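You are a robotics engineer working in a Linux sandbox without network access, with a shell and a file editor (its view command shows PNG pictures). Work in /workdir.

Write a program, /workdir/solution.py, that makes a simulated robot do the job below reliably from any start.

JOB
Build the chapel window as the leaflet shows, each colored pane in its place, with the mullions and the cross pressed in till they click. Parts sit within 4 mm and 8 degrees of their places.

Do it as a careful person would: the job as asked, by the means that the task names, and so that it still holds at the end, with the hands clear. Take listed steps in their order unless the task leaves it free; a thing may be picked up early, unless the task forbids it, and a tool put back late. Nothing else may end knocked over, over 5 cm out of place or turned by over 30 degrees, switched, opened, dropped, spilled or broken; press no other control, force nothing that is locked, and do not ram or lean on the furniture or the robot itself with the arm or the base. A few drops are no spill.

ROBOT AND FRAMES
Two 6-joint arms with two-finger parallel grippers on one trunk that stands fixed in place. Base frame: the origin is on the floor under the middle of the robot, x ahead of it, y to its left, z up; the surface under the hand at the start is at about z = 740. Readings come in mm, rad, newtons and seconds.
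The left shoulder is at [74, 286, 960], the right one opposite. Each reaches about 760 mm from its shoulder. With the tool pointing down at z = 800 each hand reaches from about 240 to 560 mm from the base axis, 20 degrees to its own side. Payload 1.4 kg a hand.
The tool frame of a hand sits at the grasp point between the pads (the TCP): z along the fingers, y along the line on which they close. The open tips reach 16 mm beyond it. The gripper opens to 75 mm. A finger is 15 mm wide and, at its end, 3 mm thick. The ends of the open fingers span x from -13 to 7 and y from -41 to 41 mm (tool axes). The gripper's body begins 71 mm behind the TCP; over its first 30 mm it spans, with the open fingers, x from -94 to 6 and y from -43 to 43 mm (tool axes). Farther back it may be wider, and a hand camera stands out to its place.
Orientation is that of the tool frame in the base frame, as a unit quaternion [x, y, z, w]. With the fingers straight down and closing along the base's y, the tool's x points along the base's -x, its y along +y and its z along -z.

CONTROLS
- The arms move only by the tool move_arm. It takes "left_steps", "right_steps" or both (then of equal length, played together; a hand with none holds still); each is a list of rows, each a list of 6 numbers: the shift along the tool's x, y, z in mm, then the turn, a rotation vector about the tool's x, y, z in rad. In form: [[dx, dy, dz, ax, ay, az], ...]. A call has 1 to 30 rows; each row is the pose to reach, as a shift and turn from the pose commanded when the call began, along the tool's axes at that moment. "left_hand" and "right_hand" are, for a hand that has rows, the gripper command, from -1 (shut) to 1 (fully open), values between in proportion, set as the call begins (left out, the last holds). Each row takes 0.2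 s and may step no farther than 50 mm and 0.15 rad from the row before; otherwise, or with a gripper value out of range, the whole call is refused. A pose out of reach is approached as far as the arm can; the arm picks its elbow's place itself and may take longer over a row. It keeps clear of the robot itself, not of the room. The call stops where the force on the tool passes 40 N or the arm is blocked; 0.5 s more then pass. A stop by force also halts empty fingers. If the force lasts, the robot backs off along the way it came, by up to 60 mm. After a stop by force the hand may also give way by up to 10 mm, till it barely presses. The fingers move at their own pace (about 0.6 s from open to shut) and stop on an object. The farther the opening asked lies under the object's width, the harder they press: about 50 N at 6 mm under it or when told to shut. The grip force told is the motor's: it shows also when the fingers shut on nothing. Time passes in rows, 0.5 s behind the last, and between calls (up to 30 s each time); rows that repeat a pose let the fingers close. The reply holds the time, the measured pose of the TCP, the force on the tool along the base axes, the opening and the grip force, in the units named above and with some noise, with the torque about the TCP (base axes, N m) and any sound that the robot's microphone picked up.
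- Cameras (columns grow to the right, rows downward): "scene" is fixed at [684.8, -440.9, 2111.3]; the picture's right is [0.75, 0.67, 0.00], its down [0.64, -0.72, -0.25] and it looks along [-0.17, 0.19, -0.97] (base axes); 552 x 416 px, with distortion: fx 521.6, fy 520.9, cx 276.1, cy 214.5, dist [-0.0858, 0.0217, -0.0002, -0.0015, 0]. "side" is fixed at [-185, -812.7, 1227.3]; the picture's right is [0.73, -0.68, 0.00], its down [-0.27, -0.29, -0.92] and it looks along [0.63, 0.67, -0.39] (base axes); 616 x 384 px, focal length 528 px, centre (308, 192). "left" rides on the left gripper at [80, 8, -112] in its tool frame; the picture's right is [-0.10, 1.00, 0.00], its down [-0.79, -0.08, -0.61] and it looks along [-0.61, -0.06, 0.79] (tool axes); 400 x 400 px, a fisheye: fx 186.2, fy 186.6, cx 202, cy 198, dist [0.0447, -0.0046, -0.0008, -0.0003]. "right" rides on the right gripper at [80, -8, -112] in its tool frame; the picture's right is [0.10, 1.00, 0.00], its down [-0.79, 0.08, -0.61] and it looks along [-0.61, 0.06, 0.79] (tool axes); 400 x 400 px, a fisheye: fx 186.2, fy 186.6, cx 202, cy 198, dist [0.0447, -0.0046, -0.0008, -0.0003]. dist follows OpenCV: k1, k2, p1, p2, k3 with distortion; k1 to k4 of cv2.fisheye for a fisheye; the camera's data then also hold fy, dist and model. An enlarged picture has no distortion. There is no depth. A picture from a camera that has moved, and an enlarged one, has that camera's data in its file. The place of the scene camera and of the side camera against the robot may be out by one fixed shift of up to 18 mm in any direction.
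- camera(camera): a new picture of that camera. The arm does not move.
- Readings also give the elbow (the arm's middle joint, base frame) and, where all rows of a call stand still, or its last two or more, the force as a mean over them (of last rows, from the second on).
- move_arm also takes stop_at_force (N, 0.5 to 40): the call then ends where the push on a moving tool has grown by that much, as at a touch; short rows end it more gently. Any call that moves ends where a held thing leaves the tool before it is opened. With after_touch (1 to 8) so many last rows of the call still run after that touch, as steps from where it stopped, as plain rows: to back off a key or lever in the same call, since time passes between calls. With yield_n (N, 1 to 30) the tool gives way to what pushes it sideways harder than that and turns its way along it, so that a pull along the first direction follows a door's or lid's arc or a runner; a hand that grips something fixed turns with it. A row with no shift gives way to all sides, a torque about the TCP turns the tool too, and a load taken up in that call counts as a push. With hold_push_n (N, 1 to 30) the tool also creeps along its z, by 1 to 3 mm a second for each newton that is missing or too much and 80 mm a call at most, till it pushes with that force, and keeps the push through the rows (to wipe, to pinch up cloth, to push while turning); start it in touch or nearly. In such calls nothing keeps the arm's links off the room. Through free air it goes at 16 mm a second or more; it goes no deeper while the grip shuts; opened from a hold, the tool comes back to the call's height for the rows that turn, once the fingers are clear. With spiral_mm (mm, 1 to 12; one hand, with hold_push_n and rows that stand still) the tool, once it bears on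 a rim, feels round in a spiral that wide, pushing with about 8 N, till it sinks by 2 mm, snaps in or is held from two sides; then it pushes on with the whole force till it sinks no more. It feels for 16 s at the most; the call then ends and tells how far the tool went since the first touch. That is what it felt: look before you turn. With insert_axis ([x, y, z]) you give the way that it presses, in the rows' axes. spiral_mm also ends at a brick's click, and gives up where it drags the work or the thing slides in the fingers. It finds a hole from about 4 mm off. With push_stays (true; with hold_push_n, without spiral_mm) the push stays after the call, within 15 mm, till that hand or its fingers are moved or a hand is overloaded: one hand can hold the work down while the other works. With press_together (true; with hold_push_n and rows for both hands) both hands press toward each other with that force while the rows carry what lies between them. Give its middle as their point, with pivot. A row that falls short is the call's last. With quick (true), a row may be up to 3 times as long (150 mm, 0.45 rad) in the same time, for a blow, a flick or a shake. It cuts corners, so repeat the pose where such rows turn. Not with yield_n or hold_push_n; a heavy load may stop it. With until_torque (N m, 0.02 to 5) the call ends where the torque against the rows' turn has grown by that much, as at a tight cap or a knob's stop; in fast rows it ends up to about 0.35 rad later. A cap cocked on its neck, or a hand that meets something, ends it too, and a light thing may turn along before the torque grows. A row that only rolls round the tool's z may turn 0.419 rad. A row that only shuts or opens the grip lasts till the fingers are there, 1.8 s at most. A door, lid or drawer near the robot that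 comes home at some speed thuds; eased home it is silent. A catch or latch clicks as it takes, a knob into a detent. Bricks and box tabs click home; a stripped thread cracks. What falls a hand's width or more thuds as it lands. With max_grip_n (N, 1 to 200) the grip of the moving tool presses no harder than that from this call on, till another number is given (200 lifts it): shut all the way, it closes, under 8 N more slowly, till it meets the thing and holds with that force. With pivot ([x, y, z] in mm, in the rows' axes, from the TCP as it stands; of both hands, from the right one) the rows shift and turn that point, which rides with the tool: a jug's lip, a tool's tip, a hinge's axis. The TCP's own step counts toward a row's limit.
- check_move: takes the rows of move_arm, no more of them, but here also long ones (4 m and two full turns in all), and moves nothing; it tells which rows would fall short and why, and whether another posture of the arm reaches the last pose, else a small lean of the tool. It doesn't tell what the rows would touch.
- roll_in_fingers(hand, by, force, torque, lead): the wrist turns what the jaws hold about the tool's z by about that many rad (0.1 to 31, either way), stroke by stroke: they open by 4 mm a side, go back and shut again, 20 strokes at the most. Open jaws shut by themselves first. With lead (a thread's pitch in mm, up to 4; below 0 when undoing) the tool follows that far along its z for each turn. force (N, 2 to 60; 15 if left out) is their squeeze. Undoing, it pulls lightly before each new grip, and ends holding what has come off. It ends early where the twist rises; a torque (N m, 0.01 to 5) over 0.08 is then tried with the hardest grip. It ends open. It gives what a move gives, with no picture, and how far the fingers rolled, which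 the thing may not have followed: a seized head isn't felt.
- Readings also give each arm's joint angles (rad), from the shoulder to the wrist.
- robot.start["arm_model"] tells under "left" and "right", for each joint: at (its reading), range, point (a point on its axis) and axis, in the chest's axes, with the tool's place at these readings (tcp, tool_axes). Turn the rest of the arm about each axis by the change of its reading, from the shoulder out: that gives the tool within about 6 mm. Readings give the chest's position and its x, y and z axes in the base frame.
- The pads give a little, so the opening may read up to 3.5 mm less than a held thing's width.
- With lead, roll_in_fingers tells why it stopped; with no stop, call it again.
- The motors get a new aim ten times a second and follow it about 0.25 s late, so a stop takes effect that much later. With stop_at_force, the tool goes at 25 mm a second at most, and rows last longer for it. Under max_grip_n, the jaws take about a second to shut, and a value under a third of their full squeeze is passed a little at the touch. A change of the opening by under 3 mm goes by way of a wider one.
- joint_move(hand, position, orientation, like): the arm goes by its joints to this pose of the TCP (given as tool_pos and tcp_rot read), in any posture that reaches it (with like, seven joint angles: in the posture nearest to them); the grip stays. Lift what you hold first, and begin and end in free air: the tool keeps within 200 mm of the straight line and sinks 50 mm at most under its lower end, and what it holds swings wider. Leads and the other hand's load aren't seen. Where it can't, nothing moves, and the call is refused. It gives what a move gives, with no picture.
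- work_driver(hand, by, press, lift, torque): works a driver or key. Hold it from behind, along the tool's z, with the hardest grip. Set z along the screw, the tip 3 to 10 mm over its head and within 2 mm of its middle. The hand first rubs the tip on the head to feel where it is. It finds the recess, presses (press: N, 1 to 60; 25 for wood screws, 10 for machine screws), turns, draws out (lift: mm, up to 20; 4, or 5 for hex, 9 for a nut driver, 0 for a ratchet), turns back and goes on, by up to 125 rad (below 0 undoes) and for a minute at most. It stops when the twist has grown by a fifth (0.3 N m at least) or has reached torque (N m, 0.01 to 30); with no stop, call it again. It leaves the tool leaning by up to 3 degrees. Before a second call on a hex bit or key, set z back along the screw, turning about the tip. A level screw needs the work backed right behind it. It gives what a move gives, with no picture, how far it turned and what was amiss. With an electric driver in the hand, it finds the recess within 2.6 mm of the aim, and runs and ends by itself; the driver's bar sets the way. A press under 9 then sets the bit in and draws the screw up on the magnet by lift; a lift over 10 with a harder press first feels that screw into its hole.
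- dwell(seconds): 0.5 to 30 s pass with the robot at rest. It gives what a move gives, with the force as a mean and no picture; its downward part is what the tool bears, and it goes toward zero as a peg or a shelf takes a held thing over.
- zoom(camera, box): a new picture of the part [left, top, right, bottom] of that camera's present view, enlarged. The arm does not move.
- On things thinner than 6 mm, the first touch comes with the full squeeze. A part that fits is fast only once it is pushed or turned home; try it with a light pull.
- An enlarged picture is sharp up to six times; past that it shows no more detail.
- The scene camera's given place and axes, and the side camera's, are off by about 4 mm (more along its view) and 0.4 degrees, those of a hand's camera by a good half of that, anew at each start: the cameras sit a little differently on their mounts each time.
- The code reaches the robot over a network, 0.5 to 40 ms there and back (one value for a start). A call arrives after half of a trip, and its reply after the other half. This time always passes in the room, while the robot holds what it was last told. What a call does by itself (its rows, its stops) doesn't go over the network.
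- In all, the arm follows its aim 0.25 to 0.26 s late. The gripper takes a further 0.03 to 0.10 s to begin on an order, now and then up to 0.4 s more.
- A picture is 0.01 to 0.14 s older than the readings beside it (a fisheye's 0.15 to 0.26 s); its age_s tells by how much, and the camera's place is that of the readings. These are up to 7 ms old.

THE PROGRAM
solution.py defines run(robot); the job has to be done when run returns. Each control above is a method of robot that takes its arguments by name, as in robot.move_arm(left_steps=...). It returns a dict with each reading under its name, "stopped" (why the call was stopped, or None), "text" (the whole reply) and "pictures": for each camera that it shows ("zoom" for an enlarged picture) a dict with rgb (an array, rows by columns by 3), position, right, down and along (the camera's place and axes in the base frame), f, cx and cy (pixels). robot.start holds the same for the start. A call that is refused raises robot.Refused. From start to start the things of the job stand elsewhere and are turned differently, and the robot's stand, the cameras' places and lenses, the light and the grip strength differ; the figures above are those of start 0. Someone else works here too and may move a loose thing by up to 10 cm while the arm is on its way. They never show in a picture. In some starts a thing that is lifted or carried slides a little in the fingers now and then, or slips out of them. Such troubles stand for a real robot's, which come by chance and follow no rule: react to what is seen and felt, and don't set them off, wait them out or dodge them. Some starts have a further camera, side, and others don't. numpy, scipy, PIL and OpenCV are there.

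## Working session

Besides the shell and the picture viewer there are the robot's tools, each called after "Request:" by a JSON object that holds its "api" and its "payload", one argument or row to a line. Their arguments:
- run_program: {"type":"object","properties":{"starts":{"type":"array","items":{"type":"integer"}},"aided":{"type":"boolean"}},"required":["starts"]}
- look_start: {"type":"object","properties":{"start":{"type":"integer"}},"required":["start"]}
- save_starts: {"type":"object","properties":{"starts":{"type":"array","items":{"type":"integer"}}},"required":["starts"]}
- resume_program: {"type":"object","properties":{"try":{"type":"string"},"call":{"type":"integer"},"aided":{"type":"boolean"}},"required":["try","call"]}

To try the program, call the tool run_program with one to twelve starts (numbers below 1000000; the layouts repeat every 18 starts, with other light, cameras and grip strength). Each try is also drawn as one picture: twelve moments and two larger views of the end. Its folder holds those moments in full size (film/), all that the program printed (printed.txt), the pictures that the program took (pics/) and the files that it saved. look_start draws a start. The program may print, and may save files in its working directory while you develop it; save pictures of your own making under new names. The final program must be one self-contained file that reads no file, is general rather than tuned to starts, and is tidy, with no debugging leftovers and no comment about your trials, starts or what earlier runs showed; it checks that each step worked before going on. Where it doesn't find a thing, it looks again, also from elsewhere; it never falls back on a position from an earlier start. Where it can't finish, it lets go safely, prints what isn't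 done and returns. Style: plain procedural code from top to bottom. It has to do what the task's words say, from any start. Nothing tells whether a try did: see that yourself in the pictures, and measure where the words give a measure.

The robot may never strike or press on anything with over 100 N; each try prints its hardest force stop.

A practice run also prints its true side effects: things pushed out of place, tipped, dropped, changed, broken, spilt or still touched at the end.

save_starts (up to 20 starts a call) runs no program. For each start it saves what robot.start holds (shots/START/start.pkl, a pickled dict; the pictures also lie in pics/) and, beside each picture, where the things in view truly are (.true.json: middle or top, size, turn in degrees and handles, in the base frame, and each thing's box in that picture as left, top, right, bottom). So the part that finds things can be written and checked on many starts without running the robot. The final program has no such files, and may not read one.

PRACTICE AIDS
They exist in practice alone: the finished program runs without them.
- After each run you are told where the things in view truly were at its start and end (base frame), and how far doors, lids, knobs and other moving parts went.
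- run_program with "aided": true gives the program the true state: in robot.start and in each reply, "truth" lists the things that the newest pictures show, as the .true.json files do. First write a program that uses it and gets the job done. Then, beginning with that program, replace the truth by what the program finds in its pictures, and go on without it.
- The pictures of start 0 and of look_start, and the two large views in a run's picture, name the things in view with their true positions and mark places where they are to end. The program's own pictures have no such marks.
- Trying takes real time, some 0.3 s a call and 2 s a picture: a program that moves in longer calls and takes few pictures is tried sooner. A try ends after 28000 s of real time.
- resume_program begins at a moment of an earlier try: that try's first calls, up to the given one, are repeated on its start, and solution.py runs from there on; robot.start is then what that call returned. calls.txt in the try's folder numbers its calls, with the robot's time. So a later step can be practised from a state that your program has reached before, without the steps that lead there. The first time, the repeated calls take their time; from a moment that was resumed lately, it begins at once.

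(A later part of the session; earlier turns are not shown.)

```bash
cd /workdir && cat src/p3_vision.py
```

```text
# ---------------------------------------------------------------- pictures

TABLE_MIDDLE, TABLE_REACH = np.array([480, 50]), np.array([280, 650])
TABLE_TINT = np.array([-0.135, -0.085])
PAINTS = {"wood": (67, 16, 0.22, 0.7), "brown": (39, 14, 0.22, 0.9), "gold": (76, 14, 0.7, 9.0),
          "yellow": (82, 14, 0.7, 9.0), "red": (0, 20, 0.7, 9.0), "green": (140, 28, 0.4, 9.0),
          "blue": (-134, 25, 0.45, 9.0), "purple": (-58, 28, 0.35, 9.0), "table": (-148, 35, 0.085, 0.35)}
things = {}
casts = {}
chance = np.random.default_rng(0)


def kind_of(name):
    return things[name]["shape"].split()[-1]


def tints(rgb):
    logs = np.log(rgb.astype(np.float32) + 6)
    return np.stack([logs[..., 0] - logs[..., 1], logs[..., 1] - logs[..., 2]], -1)


def make_view(camera, picture):
    pose = shift(*picture["position"])
    pose[:3, :3] = Rotation.from_matrix(np.array([picture[k] for k in ("right", "down", "along")]).T).as_matrix()
    return {"camera": camera, "pose": pose, "rgb": picture["rgb"].astype(np.float32), "maps": {},
            "focal": np.array([picture["f"], picture.get("fy", picture["f"])]),
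            "centre": np.array([picture["cx"], picture["cy"]]),
            "fisheye": picture.get("model") == "fisheye", "dist": picture.get("dist", [0.0] * 5)}


def project(view, points):
    local = (np.asarray(points) - view["pose"][:3, 3]) @ view["pose"][:3, :3]
    k = view["dist"]
    if view["fisheye"]:
        angle = np.arctan2(length(local[..., :2]), local[..., 2])[..., None]
        flat = unit(local[..., :2]) * angle * np.polyval([k[3], k[2], k[1], k[0], 1], angle ** 2)
    else:
        flat = local[..., :2] / np.maximum(local[..., 2:], 1.0)
        r2 = np.minimum(length(flat) ** 2, 2.0)[..., None]
        skew = np.array([k[3], k[2]])
        flat = flat * (np.polyval([k[4], k[1], k[0], 1], r2) + 2 * (flat @ skew)[..., None]) + r2 * skew
    return flat * view["focal"] + view["centre"] - 0.5


def rays(view, pixels):
    """The directions in which pixels look."""
    lens = np.diag([*view["focal"], 1.0])
    lens[:2, 2] = view["centre"] - 0.5
    undistort = cv2.fisheye.undistortPoints if view["fisheye"] else cv2.undistortPoints
    flat = undistort(np.array(pixels, float).reshape(-1, 1, 2), lens, np.array(view["dist"], float))[:, 0]
    return unit(np.c_[flat, np.ones(len(flat))]) @ view["pose"][:3, :3].T


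def in_picture(view, pixels, border=4):
    size = np.array(view["rgb"].shape[1::-1])
    inside = ((pixels > border) & (pixels < size - 1 - border)).all(-1)
    return inside & (length(pixels - size / 2) < 0.53 * size[0] - border) if view["fisheye"] else inside


def sample(image, pixels):
    """The image's values at an array of pixels, rows by columns by 2."""
    return cv2.remap(image, pixels.astype(np.float32), None, cv2.INTER_LINEAR, borderMode=cv2.BORDER_REPLICATE)


def learn_cast(view):
    """Take the camera's colour cast from the pale blue table."""
    x, y = np.mgrid[230:620:6, -400:450:6].reshape(2, -1)
    pixels = project(view, np.stack([x, y, 0 * x + TABLE], -1))
    colours = sample(view["rgb"], pixels[None])[0][in_picture(view, pixels)]
    tint = tints(colours)
    pale = tint[(length(tint) < 0.33) & (colours.mean(-1) > 95)]
    casts[view["camera"]] = np.percentile(pale, 30, 0) - TABLE_TINT if len(pale) > 100 else np.zeros(2)


def ramp(values, low, high):
    return np.clip((values - low) / (high - low), 0, 1)


def paint_map(view, paint):
    """How well each pixel matches a paint, from 0 to 1."""
    maps = view["maps"]
    if not maps:
        smooth = cv2.GaussianBlur(view["rgb"], (0, 0), 0.7)
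        tint = tints(smooth) - casts[view["camera"]] * ramp(smooth[..., 1:], 256, 225)
        tint[..., 0] = np.where((smooth[..., 0] > 246) & (tint[..., 1] > 0.15),
                                np.maximum(tint[..., 0], np.minimum(0.45 * tint[..., 1], 0.24)), tint[..., 0])
        maps.update(hue=np.arctan2(tint[..., 1], tint[..., 0]) / DEG, depth=length(tint),
                    light=np.log(view["rgb"].mean(-1) + 6))
    if paint not in maps:
        if paint == "white":
            shaded = 0.14 * ramp(maps["light"], 5.35, 5.1)
            match = (ramp(maps["depth"] - shaded, 0.18, 0.11) * ramp(maps["light"], 4.0, 4.4)
                     * (1 - paint_map(view, "table")))
        elif paint == "tinted":
            match = np.max([paint_map(view, one) for one in PANE_PAINTS], 0)
        elif paint == "black":
            match = ramp(maps["depth"], 0.26, 0.16) * ramp(maps["light"], 4.7, 4.3)
        else:
            hue, width, low, high = PAINTS[paint]
            match = (ramp(abs((maps["hue"] - hue + 180) % 360 - 180), 1.3 * width, 0.7 * width)
                     * ramp(maps["depth"], 0.7 * low, 1.15 * low) * ramp(maps["depth"], 1.2 * high, 0.85 * high))
        maps[paint] = match.astype(np.float32)
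    return maps[paint]


# ---------------------------------------------------------------- fitting shapes to pictures

def first_hits(origin, ends, among=None):
    """For rays from a point: where each first meets a known thing (1 at its end), and the paint there."""
    nearest, paints = np.full(len(ends), np.inf), np.full(len(ends), "", "U8")
    ways = unit(ends - origin)
    for thing in things.values() if among is None else among:
        back = inverse(thing["pose"])
        start = apply(back, [origin])[0]
        for part in SHAPES[thing["shape"]]["solids"]:
            middle = (part["points"].min(0) + part["points"].max(0)) / 2
            towards = thing["pose"][:3, :3] @ (middle - start)
            near = np.flatnonzero(length(np.cross(ways, towards)) < length(part["points"] - middle).max())
            slope = (apply(back, ends[near]) - start) @ part["planes"][:, :3].T + 1e-12
            crossing = -(part["planes"][:, :3] @ start + part["planes"][:, 3]) / slope
            enter = np.where(slope < 0, crossing, -np.inf).max(1)
            hit = (enter < np.where(slope > 0, crossing, np.inf).min(1)) & (enter > 0) & (enter < nearest[near])
            nearest[near[hit]], paints[near[hit]] = enter[hit], part["paint"]
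    return nearest, paints


def gold_covered(view, pose):
    """How much more gold than other paints the cross covers at a pose; in glare, gold looks like wood."""
    eye, pixels = view["pose"][:3, 3], np.argwhere(np.ones(view["rgb"].shape[:2]))[:, ::-1]
    covered = np.isfinite(first_hits(eye, eye + rays(view, pixels), [{"shape": "cross", "pose": pose}])[0])
    return (paint_map(view, "gold") + 0.5 * paint_map(view, "wood") - 0.5).ravel()[covered].sum()


def pick_rows(table, rows):
    return {key: column[rows] for key, column in table.items()}


def visible_edges(view, names, most=500):
    """Points on those edges of the named things that the view should show."""
    eye, tables = view["pose"][:3, 3], []
    for name in names:
        edges, pose = dict(SHAPES[things[name]["shape"]]["edges"]), things[name]["pose"]
        edges["at"] = apply(pose, edges["at"])
        edges.update({key: edges[key] @ pose[:3, :3].T for key in ("along", "first", "second")})
        tables.append(edges)
    edges = {key: np.concatenate([table[key] for table in tables]) for key in tables[0]}
    ray = unit(edges["at"] - eye)
    facing = -np.array([(ray * edges[key]).sum(-1) for key in ("first", "second")])
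    mirroring = (facing > 0) & (facing < 0.1) & np.isin(edges["paint"], PANE_PAINTS)
    first, second = (facing > 0) & ~mirroring
    edges["mirroring"] = mirroring.any(0)
    sharp = (edges["first"] * edges["second"]).sum(-1) < 0.75
    wanted = np.choose(edges["kind"], [(first != second) | (first & sharp), first, first & ~second])
    edges["crease"] = (edges["kind"] == OUTLINE) & first & second
    outward = unit(np.cross(edges["along"], ray))
    lean = edges["second"] + edges["first"] * np.where(first & second, -1, 1)[:, None]
    edges["outward"] = outward * np.sign((outward * lean).sum(-1))[:, None]
    pixels = project(view, edges["at"])
    tangent = project(view, edges["at"] + edges["along"] * 0.1) - pixels
    across = project(view, edges["at"] + edges["outward"] * 0.1) - pixels
    normal = unit(tangent[:, ::-1] * [1, -1])
    edges["normal"] = normal * np.sign((normal * across).sum(-1))[:, None]
    edges["scale"] = abs((normal * across).sum(-1)) * 10 + 1e-6
    wanted &= in_picture(view, pixels) & (edges["from_end"] * length(tangent) * 10 > 1.2)
    rows = np.flatnonzero(wanted)
    cells = np.c_[pixels[rows] // 3, (edges["normal"][rows] * 1.2).round(), edges["crease"][rows]]
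    rows = rows[np.sort(np.unique(cells, axis=0, return_index=True)[1])]
    edges = pick_rows(edges, rows[::1 + len(rows) // (2 * most)])
    aside = edges["outward"] * (2.5 / edges["scale"])[:, None]
    slack = np.where(edges["kind"] == OUTLINE, 0.4, 5.0) / length(edges["at"] - eye)
    free = first_hits(eye, edges["at"])[0] > 1 - slack
    for side in (-1, 1):
        reach, paints = first_hits(eye, edges["at"] + side * aside)
        free &= (reach > 1 - slack - 3 * length(aside) / length(edges["at"] - eye)) | (paints == edges["paint"]) & (side < 0)
    edges["crease"] |= (edges["kind"] == OUTLINE) & (paints == edges["paint"]) & ~edges["mirroring"]
    edges["channel"] = np.where(edges["kind"] == OUTLINE, edges["paint"], "light")
    rows = np.flatnonzero(free)
    return pick_rows(edges, rows[::1 + len(rows) // most])


def correction(twist, centre):
    return shift(*centre) @ from_step(twist) @ shift(*-centre)


def pixel_slopes(view, points, centre):
    """How the pixels of points move when the points shift, and turn about a centre."""
    pixels = project(view, points)
    moves = [np.broadcast_to(axis, points.shape) for axis in np.eye(3)]
    moves += [np.cross(axis, points - centre) for axis in np.eye(3)]
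    sizes = [0.1] * 3 + [0.001] * 3
    return pixels, np.stack([(project(view, points + m * s) - pixels) / s for m, s in zip(moves, sizes)], -1)


def outline_slope(view, channel, blur):
    """The gradient of a paint's map, scaled to about 1 at a clean outline."""
    if (channel, blur) not in view["maps"]:
        paint_map(view, "table")
        smooth = cv2.GaussianBlur(paint_map(view, channel), (0, 0), blur)
        slope = np.dstack(np.gradient(smooth)[::-1]) * 2.5 * blur
        view["maps"][channel, blur] = (slope / np.maximum(1, length(slope))[..., None]).astype(np.float32)
    return view["maps"][channel, blur]


def rough_fit(view, edges, centre, spread):
    """Search widely for the move, in units of the spread, that lays outlines on their paints."""
    rows = np.flatnonzero(~edges["crease"])
    edges = pick_rows(edges, rows[::1 + len(rows) // 250])
    if len(rows) < 10:
        return np.zeros(spread.shape[1])
    pixels, slopes = pixel_slopes(view, edges["at"], centre)
    slopes = slopes @ spread
    stiffness, axes = np.linalg.eigh(np.einsum("nia,nib->ab", slopes, slopes) / len(pixels))
    tries = chance.normal(size=(3000, len(axes))) * 1.3
    tries[0] = 0
    for blur in (5.0, 3.5, 2.5, 1.8, 1.3):
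        moved = pixels + (tries @ slopes.reshape(-1, len(axes)).T).reshape(len(tries), -1, 2)
        score = -0.008 * (tries ** 2).sum(1)
        for channel in np.unique(edges["channel"]):
            mine = edges["channel"] == channel
            slope = sample(outline_slope(view, channel, blur), moved[:, mine])
            score -= np.einsum("kni,ni->k", slope, edges["normal"][mine]) / len(pixels)
        best = tries[np.argsort(-score)[:25]]
        jitter = np.minimum(0.6, 0.4 * blur / np.sqrt(abs(stiffness) + 1e-9))
        tries = np.vstack([best, best.repeat(32, 0) + (chance.normal(size=(800, len(axes))) * jitter) @ axes.T])
    return best[0]


def edge_offsets(view, edges, pixels, reach):
    """Along each normal: how far off the likeliest edge lies, and how clear it is (0 to 1)."""
    steps = np.arange(-reach - 2, reach + 2.1, 0.5)
    line = pixels[:, None] + steps[:, None] * edges["normal"][:, None]
    beside = (edges["normal"][:, ::-1] * [1, -1])[:, None]
    colour = sum(sample(view["rgb"], line + k * beside) for k in (-1, 0, 1)) / 3
    change = colour[:, 5:-3] ** 1.5 - colour[:, 3:-5] ** 1.5
    inner, outer = np.log(colour[:, 1:-7] + 10), np.log(colour[:, 7:-1] + 10)
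    match = np.zeros(line.shape[:2], np.float32)
    for paint in np.unique(edges["paint"]):
        match[edges["paint"] == paint] = sample(paint_map(view, paint), line[edges["paint"] == paint])
    gate = np.where(edges["crease"][:, None], np.minimum(match[:, :-8], match[:, 8:]),
                    (0.15 + 0.85 * match[:, :-8]) * (1 - 0.6 * match[:, 8:]))
    gate = np.where(edges["kind"][:, None] == OUTLINE, gate, (change.sum(-1) < 0) * match[:, :-8] ** 0.3)
    size = length(change)
    clarity = ramp(length(outer - inner), 0.06, 0.35) * gate
    peak = (size[:, 1:-1] >= size[:, :-2]) & (size[:, 1:-1] > size[:, 2:])
    merit = peak * (clarity * np.sqrt(size) * np.exp(-(steps[4:-4] / reach) ** 2))[:, 1:-1]
    rows, k = np.arange(len(pixels)), merit.argmax(1) + 1
    before, here, after = size[rows, k - 1], size[rows, k], size[rows, k + 1]
    offsets = steps[k + 4] + 0.25 * np.clip((after - before) / (2 * here - before - after + 1e-6), -1, 1)
    return offsets, clarity[rows, k] * (merit.max(1) > 0)


def move_things(names, move):
    for name in names:
        things[name]["pose"] = move @ things[name]["pose"]


def fit(names, views, centre, spread, search=True):
    """Find the rigid move that lays the named things on the pictures.

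    The columns of spread are the moves (shift, turn about centre) to be expected. Gives the move,
    the share of the outline that was found again, and the spread that is left.
    """
    amount, move, found, information = np.zeros(spread.shape[1]), np.eye(4), 0.0, np.eye(spread.shape[1])
    if search:
        amount = rough_fit(views[0], visible_edges(views[0], names), centre, spread)
    for count, reaches in enumerate([(4, 3, 2)] + [(6, 4, 3)] * (len(views) > 1) + [(2, 2)]):
        move = correction(spread @ amount, centre)
        move_things(names, move)
        seen = [(view, visible_edges(view, names)) for view in (views if count else views[:1])]
        move_things(names, inverse(move))
        seen = [(view, edges, apply(inverse(move), edges["at"])) for view, edges in seen if len(edges["at"]) > 5]
        if not seen:
            return np.eye(4), 0.0, spread
        for reach in reaches:
            rows = []
            for view, edges, points in seen:
                twist = spread @ amount
                pixels, slopes = pixel_slopes(view, apply(correction(twist, centre), points), centre + twist[:3])
                offsets, clarity = edge_offsets(view, edges, pixels, reach)
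                noise = np.hypot(0.3, 0.15 * edges["scale"])
                weight = clarity * np.where(edges["crease"], 0.3, 1) * min(1, 60 / len(points))
                rows.append((np.einsum("ni,nia->na", edges["normal"], slopes) @ spread, offsets, noise, weight,
                             clarity, edges["crease"]))
            slopes, offsets, noise, weight, clarity, crease = map(np.concatenate, zip(*rows))
            change = np.zeros(len(amount))
            for loose in (2 * reach, reach, 2, 2):
                trust = weight / noise ** 2 / (1 + ((offsets - slopes @ change) / (loose * noise)) ** 2) ** 2
                information = np.eye(len(amount)) + (slopes.T * trust) @ slopes
                change = np.linalg.solve(information, (slopes.T * trust) @ offsets - amount)
            amount = amount + change
            close = abs(offsets - slopes @ change) < 0.4 + 2 * noise
            counted = ~crease | ((~crease).sum() < 15)
            found = (close & (clarity > 0.3) & counted).sum() / max(12, counted.sum())
    return correction(spread @ amount, centre), found, spread @ np.linalg.cholesky(np.linalg.inv(information))


# ---------------------------------------------------------------- searching the table

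def footprint(members, cell):
    """Probe points for a group of things at the origin: on its top, and on a ring round it."""
    points = np.vstack([apply(m["pose"], SHAPES[m["shape"]]["points"]) for m in members])
    half = int(abs(points[:, :2]).max() / cell) + 6
    x, y = np.mgrid[-half:half + 1, -half:half + 1].reshape(2, -1) * cell
    reach, paints = first_hits(np.array([0, 0, 1e6]), np.stack([x, y, 0 * x], -1), members)
    heights = np.where(np.isfinite(reach), (1 - reach) * 1e6, 0)
    inside = np.isfinite(reach).reshape(2 * half + 1, -1)
    away = cv2.distanceTransform((~inside).astype(np.uint8), cv2.DIST_L2, 3).ravel()
    layers = {}
    for paint in set(paints) & {"white", *PAINTS}:
        levels = np.where(paints == paint, (heights / (4 * cell)).round(), -1)
        share = (paints == paint).sum() ** 0.5 / sum((paints == p).sum() ** 0.5 for p in set(paints) - {""})
        for level in np.unique(levels[levels >= 0]):
            chosen = levels == level
            layers[paint, heights[chosen].mean()] = (np.c_[x, y][chosen], share / (paints == paint).sum())
    ring = (away > 1.3) & (away < 4.3)
    main = SHAPES[members[0]["shape"]]["solids"][0]["paint"]
    layers[main, 0.4 * min(points[:, 2].max(), 24) + 0.01] = (np.c_[x, y][ring], -1 / ring.sum())
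    return layers, int(half * 1.42)


def likely_places(view, members, yaws, count, middle=TABLE_MIDDLE, reach=TABLE_REACH, cell=3.0):
    """The places on the table, within reach of a middle, where the picture looks most like the group."""
    layers, half = footprint(members, cell)
    x, y = np.meshgrid(*(np.arange(m - r, m + r, cell) for m, r in zip(middle, reach)), indexing="ij")
    wide_x, wide_y = np.meshgrid(x[0, 0] + np.arange(-half, len(x) + half) * cell,
                                 y[0, 0] + np.arange(-half, x.shape[1] + half) * cell, indexing="ij")
    flats = {}
    for paint, height in layers:
        pixels = project(view, np.stack([wide_x, wide_y, 0 * wide_x + TABLE + height], -1))
        flats[paint, height] = np.where(in_picture(view, pixels, 0), sample(paint_map(view, paint), pixels), 0.3)
    best, best_yaw = np.full(x.shape, -1.0), np.zeros(x.shape)
    for yaw in yaws:
        score = 0
        for key, (probes, weight) in layers.items():
            kernel = np.zeros((2 * half + 1,) * 2, np.float32)
            np.add.at(kernel, tuple((probes @ turn(Z, yaw)[:2, :2].T / cell).round().astype(int).T + half), weight)
            score += cv2.matchTemplate(flats[key].astype(np.float32), kernel, cv2.TM_CCORR)
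        best_yaw, best = np.where(score > best, yaw, best_yaw), np.maximum(score, best)
    places = []
    for _ in range(count):
        k = np.unravel_index(best.argmax(), best.shape)
        places.append((best[k], on_table(x[k], y[k], best_yaw[k])))
        best[np.hypot(x - x[k], y - y[k]) < 0.5 * half * cell] = -1
    return places


def at_height(view, pixels, height):
    """The points that pixels show, if these lie at a height over the table."""
    eye, ways = view["pose"][:3, 3], rays(view, pixels)
    return eye + ways * (TABLE + height - eye[2]) / np.minimum(ways[:, 2:], -0.05)


def stray_paint(view, paint):
    """A map that is 1 where a paint shows that no known thing accounts for, 0 where it may be hidden, and else negative."""
    shown, eye = paint_map(view, paint) > 0.5, view["pose"][:3, 3]
    grid = np.mgrid[0:shown.shape[0]:2, 0:shown.shape[1]:2][::-1] + 0.5
    ends = at_height(view, grid.reshape(2, -1).T, 0)
    reach, paints = first_hits(eye, ends)
    behind = first_hits(eye, ends, [thing for thing in things.values() if thing["shape"] in ("stand", "shelf")])[0]
    known, tall = (cv2.resize(mask.reshape(grid.shape[1:]).astype(np.float32), shown.shape[::-1])
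                   for mask in (~np.isin(paints, ["", "wood"]) | (behind < 1), (1 - reach) * (eye[2] - TABLE) > 45))
    margin = np.ones((2 * int(2 * view["focal"][0] / (eye[2] - TABLE)) + 3,) * 2)
    return np.where(shown, 1 - np.ceil(cv2.dilate(known, margin)), 0.65 * tall - 0.7)


def stray_patches(view, paint, near):
    """The pixels of each patch of stray paint over the table, large and near ones first."""
    count, labels = cv2.connectedComponents((stray_paint(view, paint) > 0).astype(np.uint8))
    patches = []
    for label in np.flatnonzero(np.bincount(labels.ravel(), minlength=count)[1:] > 8) + 1:
        pixels = np.argwhere(labels == label)[:, ::-1]
        point = at_height(view, [pixels.mean(0)], 15)[0]
        area = len(pixels) * (length(point - view["pose"][:3, 3]) / view["focal"][0]) ** 2
        if 60 < area < 25000 and (abs(point[:2] - TABLE_MIDDLE) < TABLE_REACH + 40).all():
            patches.append((length((point - near)[:2]) / 150 - np.log(min(area, 1500)), pixels))
    return [pixels for _, pixels in sorted(patches, key=lambda patch: patch[0])]


def likely_poses(view, name, pixel, wobble):
    """Poses in which a part covers the stray paint round a pixel best: at rest on the table or a rack, or leaning."""
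    form = SHAPES[things[name]["shape"]]
    paint = form["solids"][0]["paint"]
    inside = np.vstack([chance.dirichlet([0.7 / len(part["points"])] * len(part["points"]), 60) @ part["points"]
                        for part in form["solids"] if part["paint"] == paint])
    middle, stray = inside.mean(0), cv2.GaussianBlur(stray_paint(view, paint), (0, 0), 2)
    poses = (turn(Z, np.arange(0, 360, 30) * DEG)[:, None] @ RESTS[kind_of(name)]).reshape(-1, 4, 4)
    poses[:, :3, 3] = [at_height(view, [pixel], -apply(pose, inside - middle)[:, 2].min())[0] for pose in poses]
    eye, reach = view["pose"][:3, 3], length(inside - middle).max()
    for scatter in np.repeat([1.0, 0.6, 0.35, 0.2, 0.1], 4):
        noise = chance.normal(size=(len(poses), 40, 6)) * scatter * (np.arange(40) > 0)[:, None]
        tries = poses[:, None].repeat(40, 1)
        turns = Rotation.from_rotvec((noise[..., 3:] * [wobble, wobble, 0.3]).reshape(-1, 3)).as_matrix()
        tries[..., :3, :3] = turns.reshape(-1, 40, 3, 3) @ tries[..., :3, :3]
        tries[..., :2, 3] += 0.2 * reach * noise[..., :2]
        floor = TABLE + chance.choice([0, PLINTH_TOP], tries.shape[:2]) + 3 * noise[..., 2]
        rise = (floor - apply(tries, form["points"] - middle)[..., 2].min(-1)) * (np.arange(40) > 0)
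        ways = eye - tries[..., :3, 3]
        tries[..., :3, 3] += ways * (rise / ways[..., 2])[..., None]
        pixels = project(view, apply(tries, inside - middle))
        spread = pixels - pixels.mean(-2, keepdims=True)
        scores = (abs(np.linalg.det(spread.swapaxes(-1, -2) @ spread)) ** 0.3
                  * sample(stray, pixels.reshape(-1, len(inside), 2)).mean(1).reshape(len(poses), -1))
        poses, best = tries[np.arange(len(poses)), scores.argmax(1)], scores.max(1)
    return poses[np.argsort(-best)[:28]] @ shift(*-middle)
```

```bash
cd /workdir && cat src/p4_move.py src/p5_plan.py
```

```text
# ---------------------------------------------------------------- moving the arms

LAG = np.array([7.0, 27.5, 18.5, 22.0, 16.3, 12.7]) / 1000
SAG = np.array([0.0, -4.0, -3.0, 0.0, 0.0, 0.0]) / 1000
STIFFNESS = np.array([80, 80, 80, 10, 10, 10]) * 1000.0
TIPS = (0, 0, 10)
FIRM, GENTLE = 200, 2
JOINT_CHOICES = np.array(list(itertools.product((0, 1), repeat=6)))
arms = {}
belief = SimpleNamespace(slots={}, cover=np.zeros((0, 0)), latched=0, tried=[], reseated=[], lost=[],
                         worked_at=np.r_[TABLE_MIDDLE, TABLE])


class Trouble(Exception):
    """A step did not work out. It names the thing that has to be looked for again, if any."""

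    def __init__(self, message, missing=None):
        super().__init__(message)
        self.missing = missing


def read_joints(reply, hand):
    """The joint angles as read, sharpened by the finer reading of the tool's place."""
    joints = np.delete(reply[hand + "_joint angles"], 2)
    place = tool_at(hand, joints)[:3, 3]
    slopes = jacobian(hand, joints, place)[:3]
    return joints + slopes.T @ np.linalg.solve(slopes @ slopes.T + 125 ** 2 * np.eye(3), reply[hand + "_tool_pos"] - place)


def make_arm(robot, hand):
    joints = read_joints(robot.start, hand)
    camera = make_view(hand, robot.start["pictures"][hand])["pose"]
    return SimpleNamespace(robot=robot, hand=hand, aim=joints, adrift=True, read=joints, offset=np.zeros(6),
                           lag=LAG.copy(), sag=SAG.copy(), mount=inverse(tool_at(hand, joints)) @ camera,
                           held=None, grip=None, width=0.0)


def follow_arm(arm):
    """Put the model of the hand, and what it holds, where the arm truly is."""
    arm.joints = arm.read + arm.offset
    arm.tool = tool_at(arm.hand, arm.joints)
    for part, side in (("palm", 0), ("finger+", 1), ("finger-", -1)):
        things[f"{arm.hand} {part}"] = {"shape": part, "pose": arm.tool @ shift(y=side * arm.opening / 2),
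                                        "base": arm.hand}
    if arm.held:
        things[arm.held]["pose"] = arm.tool @ arm.grip


def note(reply):
    for hand, arm in arms.items():
        arm.read = read_joints(reply, hand)
        arm.opening, arm.force = reply[hand + "_opening"], np.array(reply[hand + "_ft_force"])
        follow_arm(arm)
    sounds = str(reply.get("heard", ""))
    belief.latched += sounds.count("snap") - sounds.count("pop")
    return reply


def effort(hand, path):
    """How many rows of move_arm each leg of a path of joint angles takes."""
    poses = tool_at(hand, path)
    steps = step_between(poses[:-1], poses[1:])
    return np.maximum(length(steps[:, :3]) / 40, length(steps[:, 3:]) / 0.09)


def send(arm, aims, **options):
    """Command one set of joint angles after another."""
    aims = np.vstack([arm.aim, np.clip(aims, LOWEST, HIGHEST)])
    aims = np.vstack([np.linspace(a, b, int(rows) + 2)[1:] for a, b, rows in zip(aims, aims[1:], effort(arm.hand, aims))])
    for first in range(0, len(aims), 30):
        rows = step_between(tool_at(arm.hand, arm.aim), tool_at(arm.hand, aims[first:first + 30]))
        reply = note(arm.robot.move_arm(**{arm.hand + "_steps": rows.tolist()}, **options))
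        arm.aim = aims[first:first + 30][-1]
        if reply["stopped"] or any("out of reach" in key for key in reply):
            arm.aim, arm.adrift = arm.read, True
            if reply["stopped"] or abs(rows).max() > 1e-6:
                raise Trouble(f"the {arm.hand} arm stopped: {reply['stopped'] or 'out of reach'}")


def resync(arm):
    """After a stop the commanded pose is unknown: set it anew."""
    if arm.adrift:
        pose = tool_at(arm.hand, arm.read)
        note(arm.robot.joint_move(hand=arm.hand, position=pose[:3, 3].tolist(),
                                  orientation=Rotation.from_matrix(pose[:3, :3]).as_quat().tolist(),
                                  like=np.insert(arm.read, 2, 0).tolist()))
        arm.aim, arm.adrift = joints_for(arm.hand, pose), False


def bearing(arm, push=0.0):
    """What the soft joints must be told beyond their angles, to bear what is held and to push down."""
    point = things[arm.held]["pose"][:3, 3] if arm.held else apply(arm.tool, [TIPS])[0]
    lift = (WEIGHTS.get(things[arm.held]["shape"], 0.0) if arm.held else 0.0) - push
    return arm.sag + jacobian(arm.hand, arm.joints, point)[2] * lift / STIFFNESS


def drive(arm, path, push=0.0, learn=False, **options):
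    """Go along true joint angles, leading each joint by the friction that holds it back."""
    if np.isnan(path).any():
        raise Trouble(f"the {arm.hand} arm does not reach")
    resync(arm)
    place, way, aims = arm.read, np.zeros(6), []
    for goal in np.array(path) - arm.offset:
        moves = abs(goal - place) > 0.0005
        way, place = np.where(moves, np.sign(goal - place), way), np.where(moves, goal, place)
        aims.append(place + way * arm.lag)
    take_up = arm.read + 0.8 * np.sign(aims[0] - arm.read) * arm.lag
    send(arm, np.array([take_up, *aims, aims[-1], aims[-1], place]) + bearing(arm, push), **options)
    if learn:
        short = np.clip(place - arm.read, -0.008, 0.008) * abs(way)
        arm.lag = np.clip(arm.lag + 0.25 * short * way, 0.6 * LAG, 1.6 * LAG)
        arm.sag = arm.sag + 0.25 * short


def eased(hand, corners, pace=1.0):
    """Joint angles along a path with corners, starting and ending gently."""
    fine = np.vstack([np.linspace(a, b, 8, endpoint=False) for a, b in zip(corners, corners[1:])] + [corners[-1]])
    done = np.r_[0, np.cumsum(effort(hand, fine) + 1e-9)]
    parts = np.linspace(0, np.pi, int(1.6 * done[-1] / pace) + 5)[1:]
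    return np.stack([np.interp(done[-1] * (1 - np.cos(parts)) / 2, done, column) for column in fine.T], -1)


def slide(arm, goal, pace=0.4):
    """Take the tool to a pose in a straight line."""
    step = step_between(arm.tool, goal)
    corners = joints_for(arm.hand, np.array([arm.tool @ from_step(step * part) for part in np.linspace(0, 1, 7)]))
    if np.isnan(corners).any():
        raise Trouble(f"the {arm.hand} arm does not reach")
    drive(arm, eased(arm.hand, corners, pace))


def lift(arm, rise):
    """Take a hand straight up, or up and back where the arm does not reach that high."""
    for up, back in itertools.product((rise, rise / 2), (0, 15, 30, 45)):
        goal = shift(z=up) @ arm.tool @ shift(z=-back)
        if leeway(joints_for(arm.hand, goal)) > 0:
            return slide(arm, goal)


def settle(arm, goal, tip, within, turn_within, lean=(0.0, 0.0)):
    """Nudge a few joints at a time till a point of the tool (tip, in its frame) is where the goal puts it.

    The height matters less: the point may lie a little off along an upright or leaning line.
    Tells whether it was about there already.
    """
    weigh = np.diag(1 / np.array([within, within, max(within, 2.0), *[turn_within] * 3]))
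    weigh[:2, 2] = -np.array(lean) / within
    for count in range(10):
        here, there = apply(arm.tool, [tip])[0], apply(goal, [tip])[0]
        miss = weigh @ np.r_[there - here, Rotation.from_matrix(goal[:3, :3] @ arm.tool[:3, :3].T).as_rotvec()]
        if max(length(miss[:3]), length(miss[3:])) < (1 if count else 1.3):
            break
        slopes = weigh @ jacobian(arm.hand, arm.joints, here) * JOINT_CHOICES[1:, None]
        nudges = np.linalg.pinv(slopes) @ miss
        left = length(miss - np.einsum("kij,kj->ki", slopes, nudges)) ** 2 + (slopes ** 2).sum((1, 2)) * 0.0012 ** 2
        drive(arm, arm.joints + np.linspace(0, 1, 4)[1:, None] * nudges[left.argmin()], learn=True)
    return count == 0


def shoulder_lean(arm, point):
    """How far a point goes sideways for each mm that the shoulder alone lifts it."""
    slopes = jacobian(arm.hand, arm.joints, point)[:3, 1]
    return slopes[:2] / slopes[2]


def dip(arm, point, drop, push):
    """Lower a point by the shoulder alone, while friction keeps the other joints still."""
    nudge = -drop / jacobian(arm.hand, arm.joints, point)[2, 1] * np.eye(6)[1]
    drive(arm, arm.joints + np.linspace(0, 1, 5)[1:, None] * nudge, push)


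def finger_order(arm, opening):
    return {} if opening is None else {arm.hand + "_hand": float(np.clip(opening / 37.5 - 1, -1, 1))}


def set_fingers(arm, opening, **options):
    resync(arm)
    send(arm, [arm.aim] * 4, **finger_order(arm, opening), **options)


def shut(arm, squeeze=FIRM):
    set_fingers(arm, 0, max_grip_n=squeeze)


# ---------------------------------------------------------------- planning

PARKED = np.array([-1.25, 0.0, 1.3, 1.2, 1.57, 0.0])
FINGER_BALLS = [(x, side * thick, z, radius, side)
                for z, inner, count, thick, radius in [(14.5, -7.5, 3, 1.5, 1.5), (8, -12, 4, 2, 2.5), (2, -16, 4, 2.5, 3.5),
                                                       (-5, -21, 5, 3, 4.5), (-13, -25, 5, 4, 6), (-23, -31, 4, 6, 9),
                                                       (-35, -38, 4, 9, 13), (-52, -52, 3, 13, 18)]
                for x in np.linspace(inner, 6 - thick, count) for side in (1, -1)]
BODY_BALLS = [(x, y, -94, 32, 0) for x in (-72, -44, -16) for y in (-28, 0, 28)] + [
    (-44, 0, -130, 42, 0), (-44, 0, -166, 45, 0), (80, 0, -112, 30, 0), (50, 0, -125, 22, 0), (20, 0, -135, 22, 0)]
BALLS = np.array(FINGER_BALLS + BODY_BALLS)
FOREARM = [(x, 0, 60) for x in (65, 125, 185, 245)]
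NO_LOAD = np.zeros((0, 3))


def gaps(centres, radii, ignore):
    """How far balls are from the table and the known things, up to 40 mm."""
    radii = np.broadcast_to(radii, centres.shape[:-1])
    room = np.minimum(centres[..., 2] - TABLE - radii, 40)
    for name, thing in things.items():
        if name not in ignore and thing["base"] not in ignore:
            form = SHAPES[thing["shape"]]
            corners = apply(thing["pose"], form["points"])
            near = np.maximum(corners.min(0) - centres, centres - corners.max(0)).max(-1) - radii < room
            local = apply(inverse(thing["pose"]), centres[near])
            for part in form["solids"]:
                outside = (local @ part["planes"][:, :3].T + part["planes"][:, 3]).max(-1, initial=-1e3)
                room[near] = np.minimum(room[near], outside - radii[near])
    return room


def ball_gaps(hand, joints, opening, load=NO_LOAD):
    """The room round the fingers, the body of the hand, the forearm and a load (points in the tool's frame)."""
    frames = links(hand, joints)
    centres = [apply(frames[-1], BALLS[:, :3] + BALLS[:, 4:] * [0, opening / 2, 0]), apply(frames[2], FOREARM),
               apply(frames[-1], load)]
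    return gaps(np.concatenate(centres, -2), np.r_[BALLS[:, 3], [45] * len(FOREARM), np.zeros(len(load))], SIDE)


def clearance(hand, joints, opening, load=NO_LOAD):
    return ball_gaps(hand, joints, opening, load).min(-1)


def load_of(arm):
    if not arm.held:
        return NO_LOAD
    points = SHAPES[things[arm.held]["shape"]]["edges"]["at"]
    return apply(arm.grip, points[::1 + len(points) // 70])


def route(arm, goal):
    """Corners of a path of joint angles that keeps clear, a hand's width or two over the table."""
    start, best, least = arm.joints, None, np.inf
    ends = clearance(arm.hand, np.array([start, goal]), arm.opening, load_of(arm))
    for margin, scatter in itertools.product((1.0, 0.6, 0.2), (0.0, 0.1, 0.2, 0.35, 0.5, 0.7)):
        parts = np.sort(chance.beta(0.6, 0.6, (40, 2, 1)), 1)
        vias = start + (goal - start) * parts + chance.normal(size=(40, 2, 6)) * scatter
        rises = chance.uniform(0, 150, (40, 1)) * (np.arange(40) > 0)[:, None]
        vias = joints_for(arm.hand, shift(z=rises) @ tool_at(arm.hand, vias))
        for via in vias[leeway(vias).min(1) > 0][:20]:
            corners = np.array([start, *via, goal])
            rows = effort(arm.hand, corners)
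            if rows.sum() > least:
                continue
            path = np.vstack([np.linspace(a, b, int(2 * n) + 3) for a, b, n in zip(corners, corners[1:], rows)])
            tools = tool_at(arm.hand, path)
            way = np.r_[0, np.cumsum(length(np.diff(tools[:, :3, 3], axis=0)))]
            wanted = np.minimum(ends[0] + 0.15 * margin * way, ends[1] + 0.15 * margin * (way[-1] - way)) - 2
            wanted = np.minimum(wanted, 8 + 14 * margin)
            room = clearance(arm.hand, path, arm.opening, load_of(arm))
            lowest = apply(tools, np.vstack([[0, 0, 16], load_of(arm)]))[..., 2].min(1)
            cost = rows.sum() * (1 + (ramp(lowest, 915, 800) + 3 * ramp(lowest, 1000, 1200) + ramp(room, 40, 15)).mean())
            if (room > wanted).all() and cost < least:
                best, least = corners, cost
        if best is not None:
            return best
    raise Trouble(f"there is no free way for the {arm.hand} arm")


def travel(arm, goal, opening=None):
    """Go to joint angles through free air, with the other arm out of the way."""
    other = arms[OTHER[arm.hand]]
    if goal is not PARKED and abs(other.joints - PARKED).max() > 0.2:
        travel(other, PARKED)
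    drive(arm, eased(arm.hand, route(arm, goal)), **finger_order(arm, opening))
    doubt(arm.hand, [0.003] * 6)


def viewpoint(arm, point, distance, swing, slant):
    """Joint angles from which the hand's camera sees a point past the fingers, and their cost."""
    ahead = np.arctan2(point[1] - 300 * SIDE[arm.hand], point[0] - 60)
    yaw, tilt, far = np.array(list(itertools.product(np.arange(-60, 61, 20) * DEG, np.arange(-20, 51, 10) * DEG,
                                                     (0, 40, 80, 120, 200, 300)))).T
    poses = (shift(*point) @ turn(Z, ahead + yaw) @ turn(Y, -tilt) @ DOWN @ turn(Y, -16 * DEG)
             @ shift(z=-distance - far) @ turn(Y, 16 * DEG) @ shift(*-arm.mount[:3, 3]))
    joints = joints_for(arm.hand, poses)
    cost = abs(yaw - swing) + abs(tilt - slant) + far / 80 + 3 * ramp(leeway(joints), 0.3, 0.05)
    rows = np.flatnonzero(leeway(joints) > 0.05)
    cost[leeway(joints) <= 0.05] = np.inf
    cost[rows[clearance(arm.hand, joints[rows], arm.opening) < 30]] = np.inf
    return joints[cost.argmin()], cost.min()


# For each kind of part, the ways to hold it: the turn of the closing line from the part's y, the
# width, how low the finger tips go, where they stop if the part lies, the pad's height, a cost, and
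# for a fallen part from which other side the fingers come.
GRIPS = {"light": [(0, 38, 7.5, 8, 10, 0.0, 0)],
         "mullion": [(90, 16, 119, 9, 30, 0.0, 0), (0, 18, 119, 8, 30, 0.15, 0), (90, 16, 139, 0, 10, 1.0, 0),
                     (90, 16, 50, 9, 30, 0.5, 180), (0, 18, 50, 8, 30, 0.5, 180)],
         "pane": [(90, 56, 20, 2.5, 20, 0.0, 0), (0, 5, 20, 0, 20, 1.0, 0), (90, 40, 20, 2.5, 20, 0.5, 90)],
         "gable": [(90, 28, 58, 8, 12, 0.0, 0), (0, 30, 35, 0, 25, 1.2, 0)],
         "crown": [(0, 26, 56, 0, 12, 0.0, 0)],
         "cross": [(0, 10, 38, 0, 28, 0.0, 0), (90, 38, 39, 5, 12, 0.1, 0),
                   (0, 10, 25, 5, 20, 0.5, 180), (90, 10, 25, 5, 20, 0.5, 180)]}


def grasps_for(yaw, width, floor, far_side, pad, cost, side):
    """Tool poses in the part's frame for one way to hold it, with their costs."""
    tilt = np.arange(-130, 131, 8) * DEG + 2 * DEG
    upright = np.clip(pad / 2 * np.tan(np.clip(tilt - 20 * DEG, -1, 1)), -8, 8)
    lying = np.sign(tilt) * (far_side - 1 - 6.7 * abs(np.cos(tilt)))
    wanted = np.r_[abs(tilt) < 100 * DEG, (abs(tilt) > 40 * DEG) & (far_side > 0)]
    tilt, across, extra = np.tile(tilt, 2)[wanted], np.r_[upright, lying][wanted], np.repeat([0, 0.8], len(tilt))[wanted]
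    poses = (shift(z=floor) @ turn(Y, side * DEG) @ turn(Z, yaw * DEG) @ shift(across, 0, 6.7 * abs(np.sin(tilt)))
             @ turn(Y, -tilt) @ DOWN @ shift(0.7, 0, -15.6))
    return poses, cost + extra + abs(tilt - 22 * DEG) + 3 * ramp(tilt, 0, -40 * DEG)


def gape(width):
    return min(75, width + 14)


def working_costs(arm, tools, opening, care=1.0):
    """How awkward it is to work at tool poses and straight above them; infinite where it can't be done."""
    joints = joints_for(arm.hand, shift(z=np.array([0, 16, 55])[:, None, None]) @ tools)
    room = leeway(joints - arm.offset).min(0)
    within = room > 0.05 * care
    costs = np.where(within, 1.5 * ramp(room, 0.35, 0.05) ** 2, np.inf)
    fingers, body = (part.min((0, 2)) for part in np.split(ball_gaps(arm.hand, joints[:, within], opening),
                                                           [len(FINGER_BALLS)], -1))
    costs[within] += np.where((fingers > 1.2 * care - 1) & (body > 4 * care), 1.5 * ramp(body, 22, 4), np.inf)
    return costs


def has_fallen(name):
    return (things[name]["pose"] @ SYMMETRIES[kind_of(name)])[:, 2, 2].max() < 0.9


def holds(name, pose):
    """For each arm and grip, the cost of holding a part at a pose, by symmetry and grasp."""
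    at_rest, things[name]["pose"] = things[name]["pose"], pose
    poses, costs = pose @ SYMMETRIES[kind_of(name)][:, None], {}
    for hand, grip in itertools.product(SIDE, GRIPS[kind_of(name)]):
        tools = poses @ grasps_for(*grip)[0]
        usable = has_fallen(name) or not grip[-1]
        costs[hand, grip] = working_costs(arms[hand], tools, gape(grip[1])) if usable else np.full(tools.shape[:2], np.inf)
    things[name]["pose"] = at_rest
    return costs


def cheapest(moves):
    return min(moves, key=lambda move: move.cost, default=SimpleNamespace(cost=np.inf))


def best_move(name, taking, leaving, place):
    """The best arm and grasp that do both for taking a part and for leaving it."""
    moves = []
    for hand, grip in taking:
        grasps, costs = grasps_for(*grip)
        costs = costs + taking[hand, grip].min(0) + leaving[hand, grip].min(0)
        k = costs.argmin()
        moves.append(SimpleNamespace(cost=costs[k] + 0.5 * belief.tried.count((name, hand, grip)), name=name,
                                     arm=arms[hand], grip=grip, place=place,
                                     grasp=SYMMETRIES[kind_of(name)][taking[hand, grip][:, k].argmin()] @ grasps[k]))
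    return cheapest(moves)


def make_place(shape_name, pose, on=None, entry=0.0, release=0.0, span=30.0, catch=False):
    """Where a part goes: how far above its seat it enters and is let go, and how wide the mouth is."""
    return SimpleNamespace(shape=shape_name, pose=pose, on=on, entry=entry, release=release, span=span,
                           catch=catch, part=None)


def place_pose(place, rise=0.0):
    return shift(z=rise) @ (things[place.on]["pose"] if place.on else np.eye(4)) @ place.pose


def direct_move(name, place, widths=None):
    taking = {(hand, grip): costs for (hand, grip), costs in holds(name, things[name]["pose"]).items()
              if not widths or grip[1] in widths}
    return best_move(name, taking, holds(name, place_pose(place, place.release)), place)


def free_spots(name, or_lying, away_from=()):
    """Places on the bare table where a part can be left for a while."""
    view, shape_name, spots = scene_view(), things[name]["shape"], []
    for rest in RESTS[kind_of(name)][:3 if or_lying else 1]:
        points = apply(rest, SHAPES[shape_name]["points"])
        low, high = points.min(0), points.max(0)
        half, rest = (high - low) / 2 + 28, shift(*-(low + high)[:2] / 2, -low[2]) @ rest
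        probes = [(x * half[0], y * half[1], 0) for x in np.linspace(-1, 1, 9) for y in np.linspace(-1, 1, 9)]
        poses = on_table(*chance.uniform((250, -520, -np.pi), (640, 560, np.pi), (1500, 3)).T)
        bare = (sample(paint_map(view, "table"), project(view, apply(poses, probes))) > 0.3).mean(1) > 0.95
        bare &= gaps(apply(poses @ shift(z=12), probes), 0, [name, *SIDE]).min(1) > 3
        for point in away_from:
            bare &= length(poses[:, :2, 3] - point[:2]) > 200
        spots += [make_place(shape_name, pose @ rest) for pose in poses[bare][:150]]
    return spots


def move_by_table(names, place, away_from=()):
    """The first of the moves that take one of some like parts to a place, with a new grasp after each."""
    taking = {name: holds(name, things[name]["pose"]) for name in names}
    spots = free_spots(names[0], any(map(has_fallen, names)), away_from)
    between = [holds(names[0], spot.pose) for spot in spots]
    leaving = holds(names[0], place_pose(place, place.release))
    for _ in range(3):
        onward = [1.5 + best_move(names[0], costs, leaving, place).cost for costs in between]
        leaving = {key: np.vstack([leaving[key], *(costs[key] + more for costs, more in zip(between, onward))]).min(0)[None]
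                   for key in leaving}
    moves = []
    for name, (spot, costs, more) in itertools.product(names, zip(spots, between, onward)):
        moves.append(best_move(name, taking[name], costs, spot))
        moves[-1].cost += more
    return cheapest(moves)


def in_the_way(name, place, others):
    """The fewest of some other parts without which a part can be taken to a place."""
    for count in range(1, len(others) + 1):
        costs = {}
        for gone in itertools.combinations(others, count):
            move_things(gone, shift(z=-500))
            costs[gone] = direct_move(name, place).cost
            move_things(gone, shift(z=500))
        if min(costs.values()) < 3:
            return min(costs, key=costs.get)
    return ()
```

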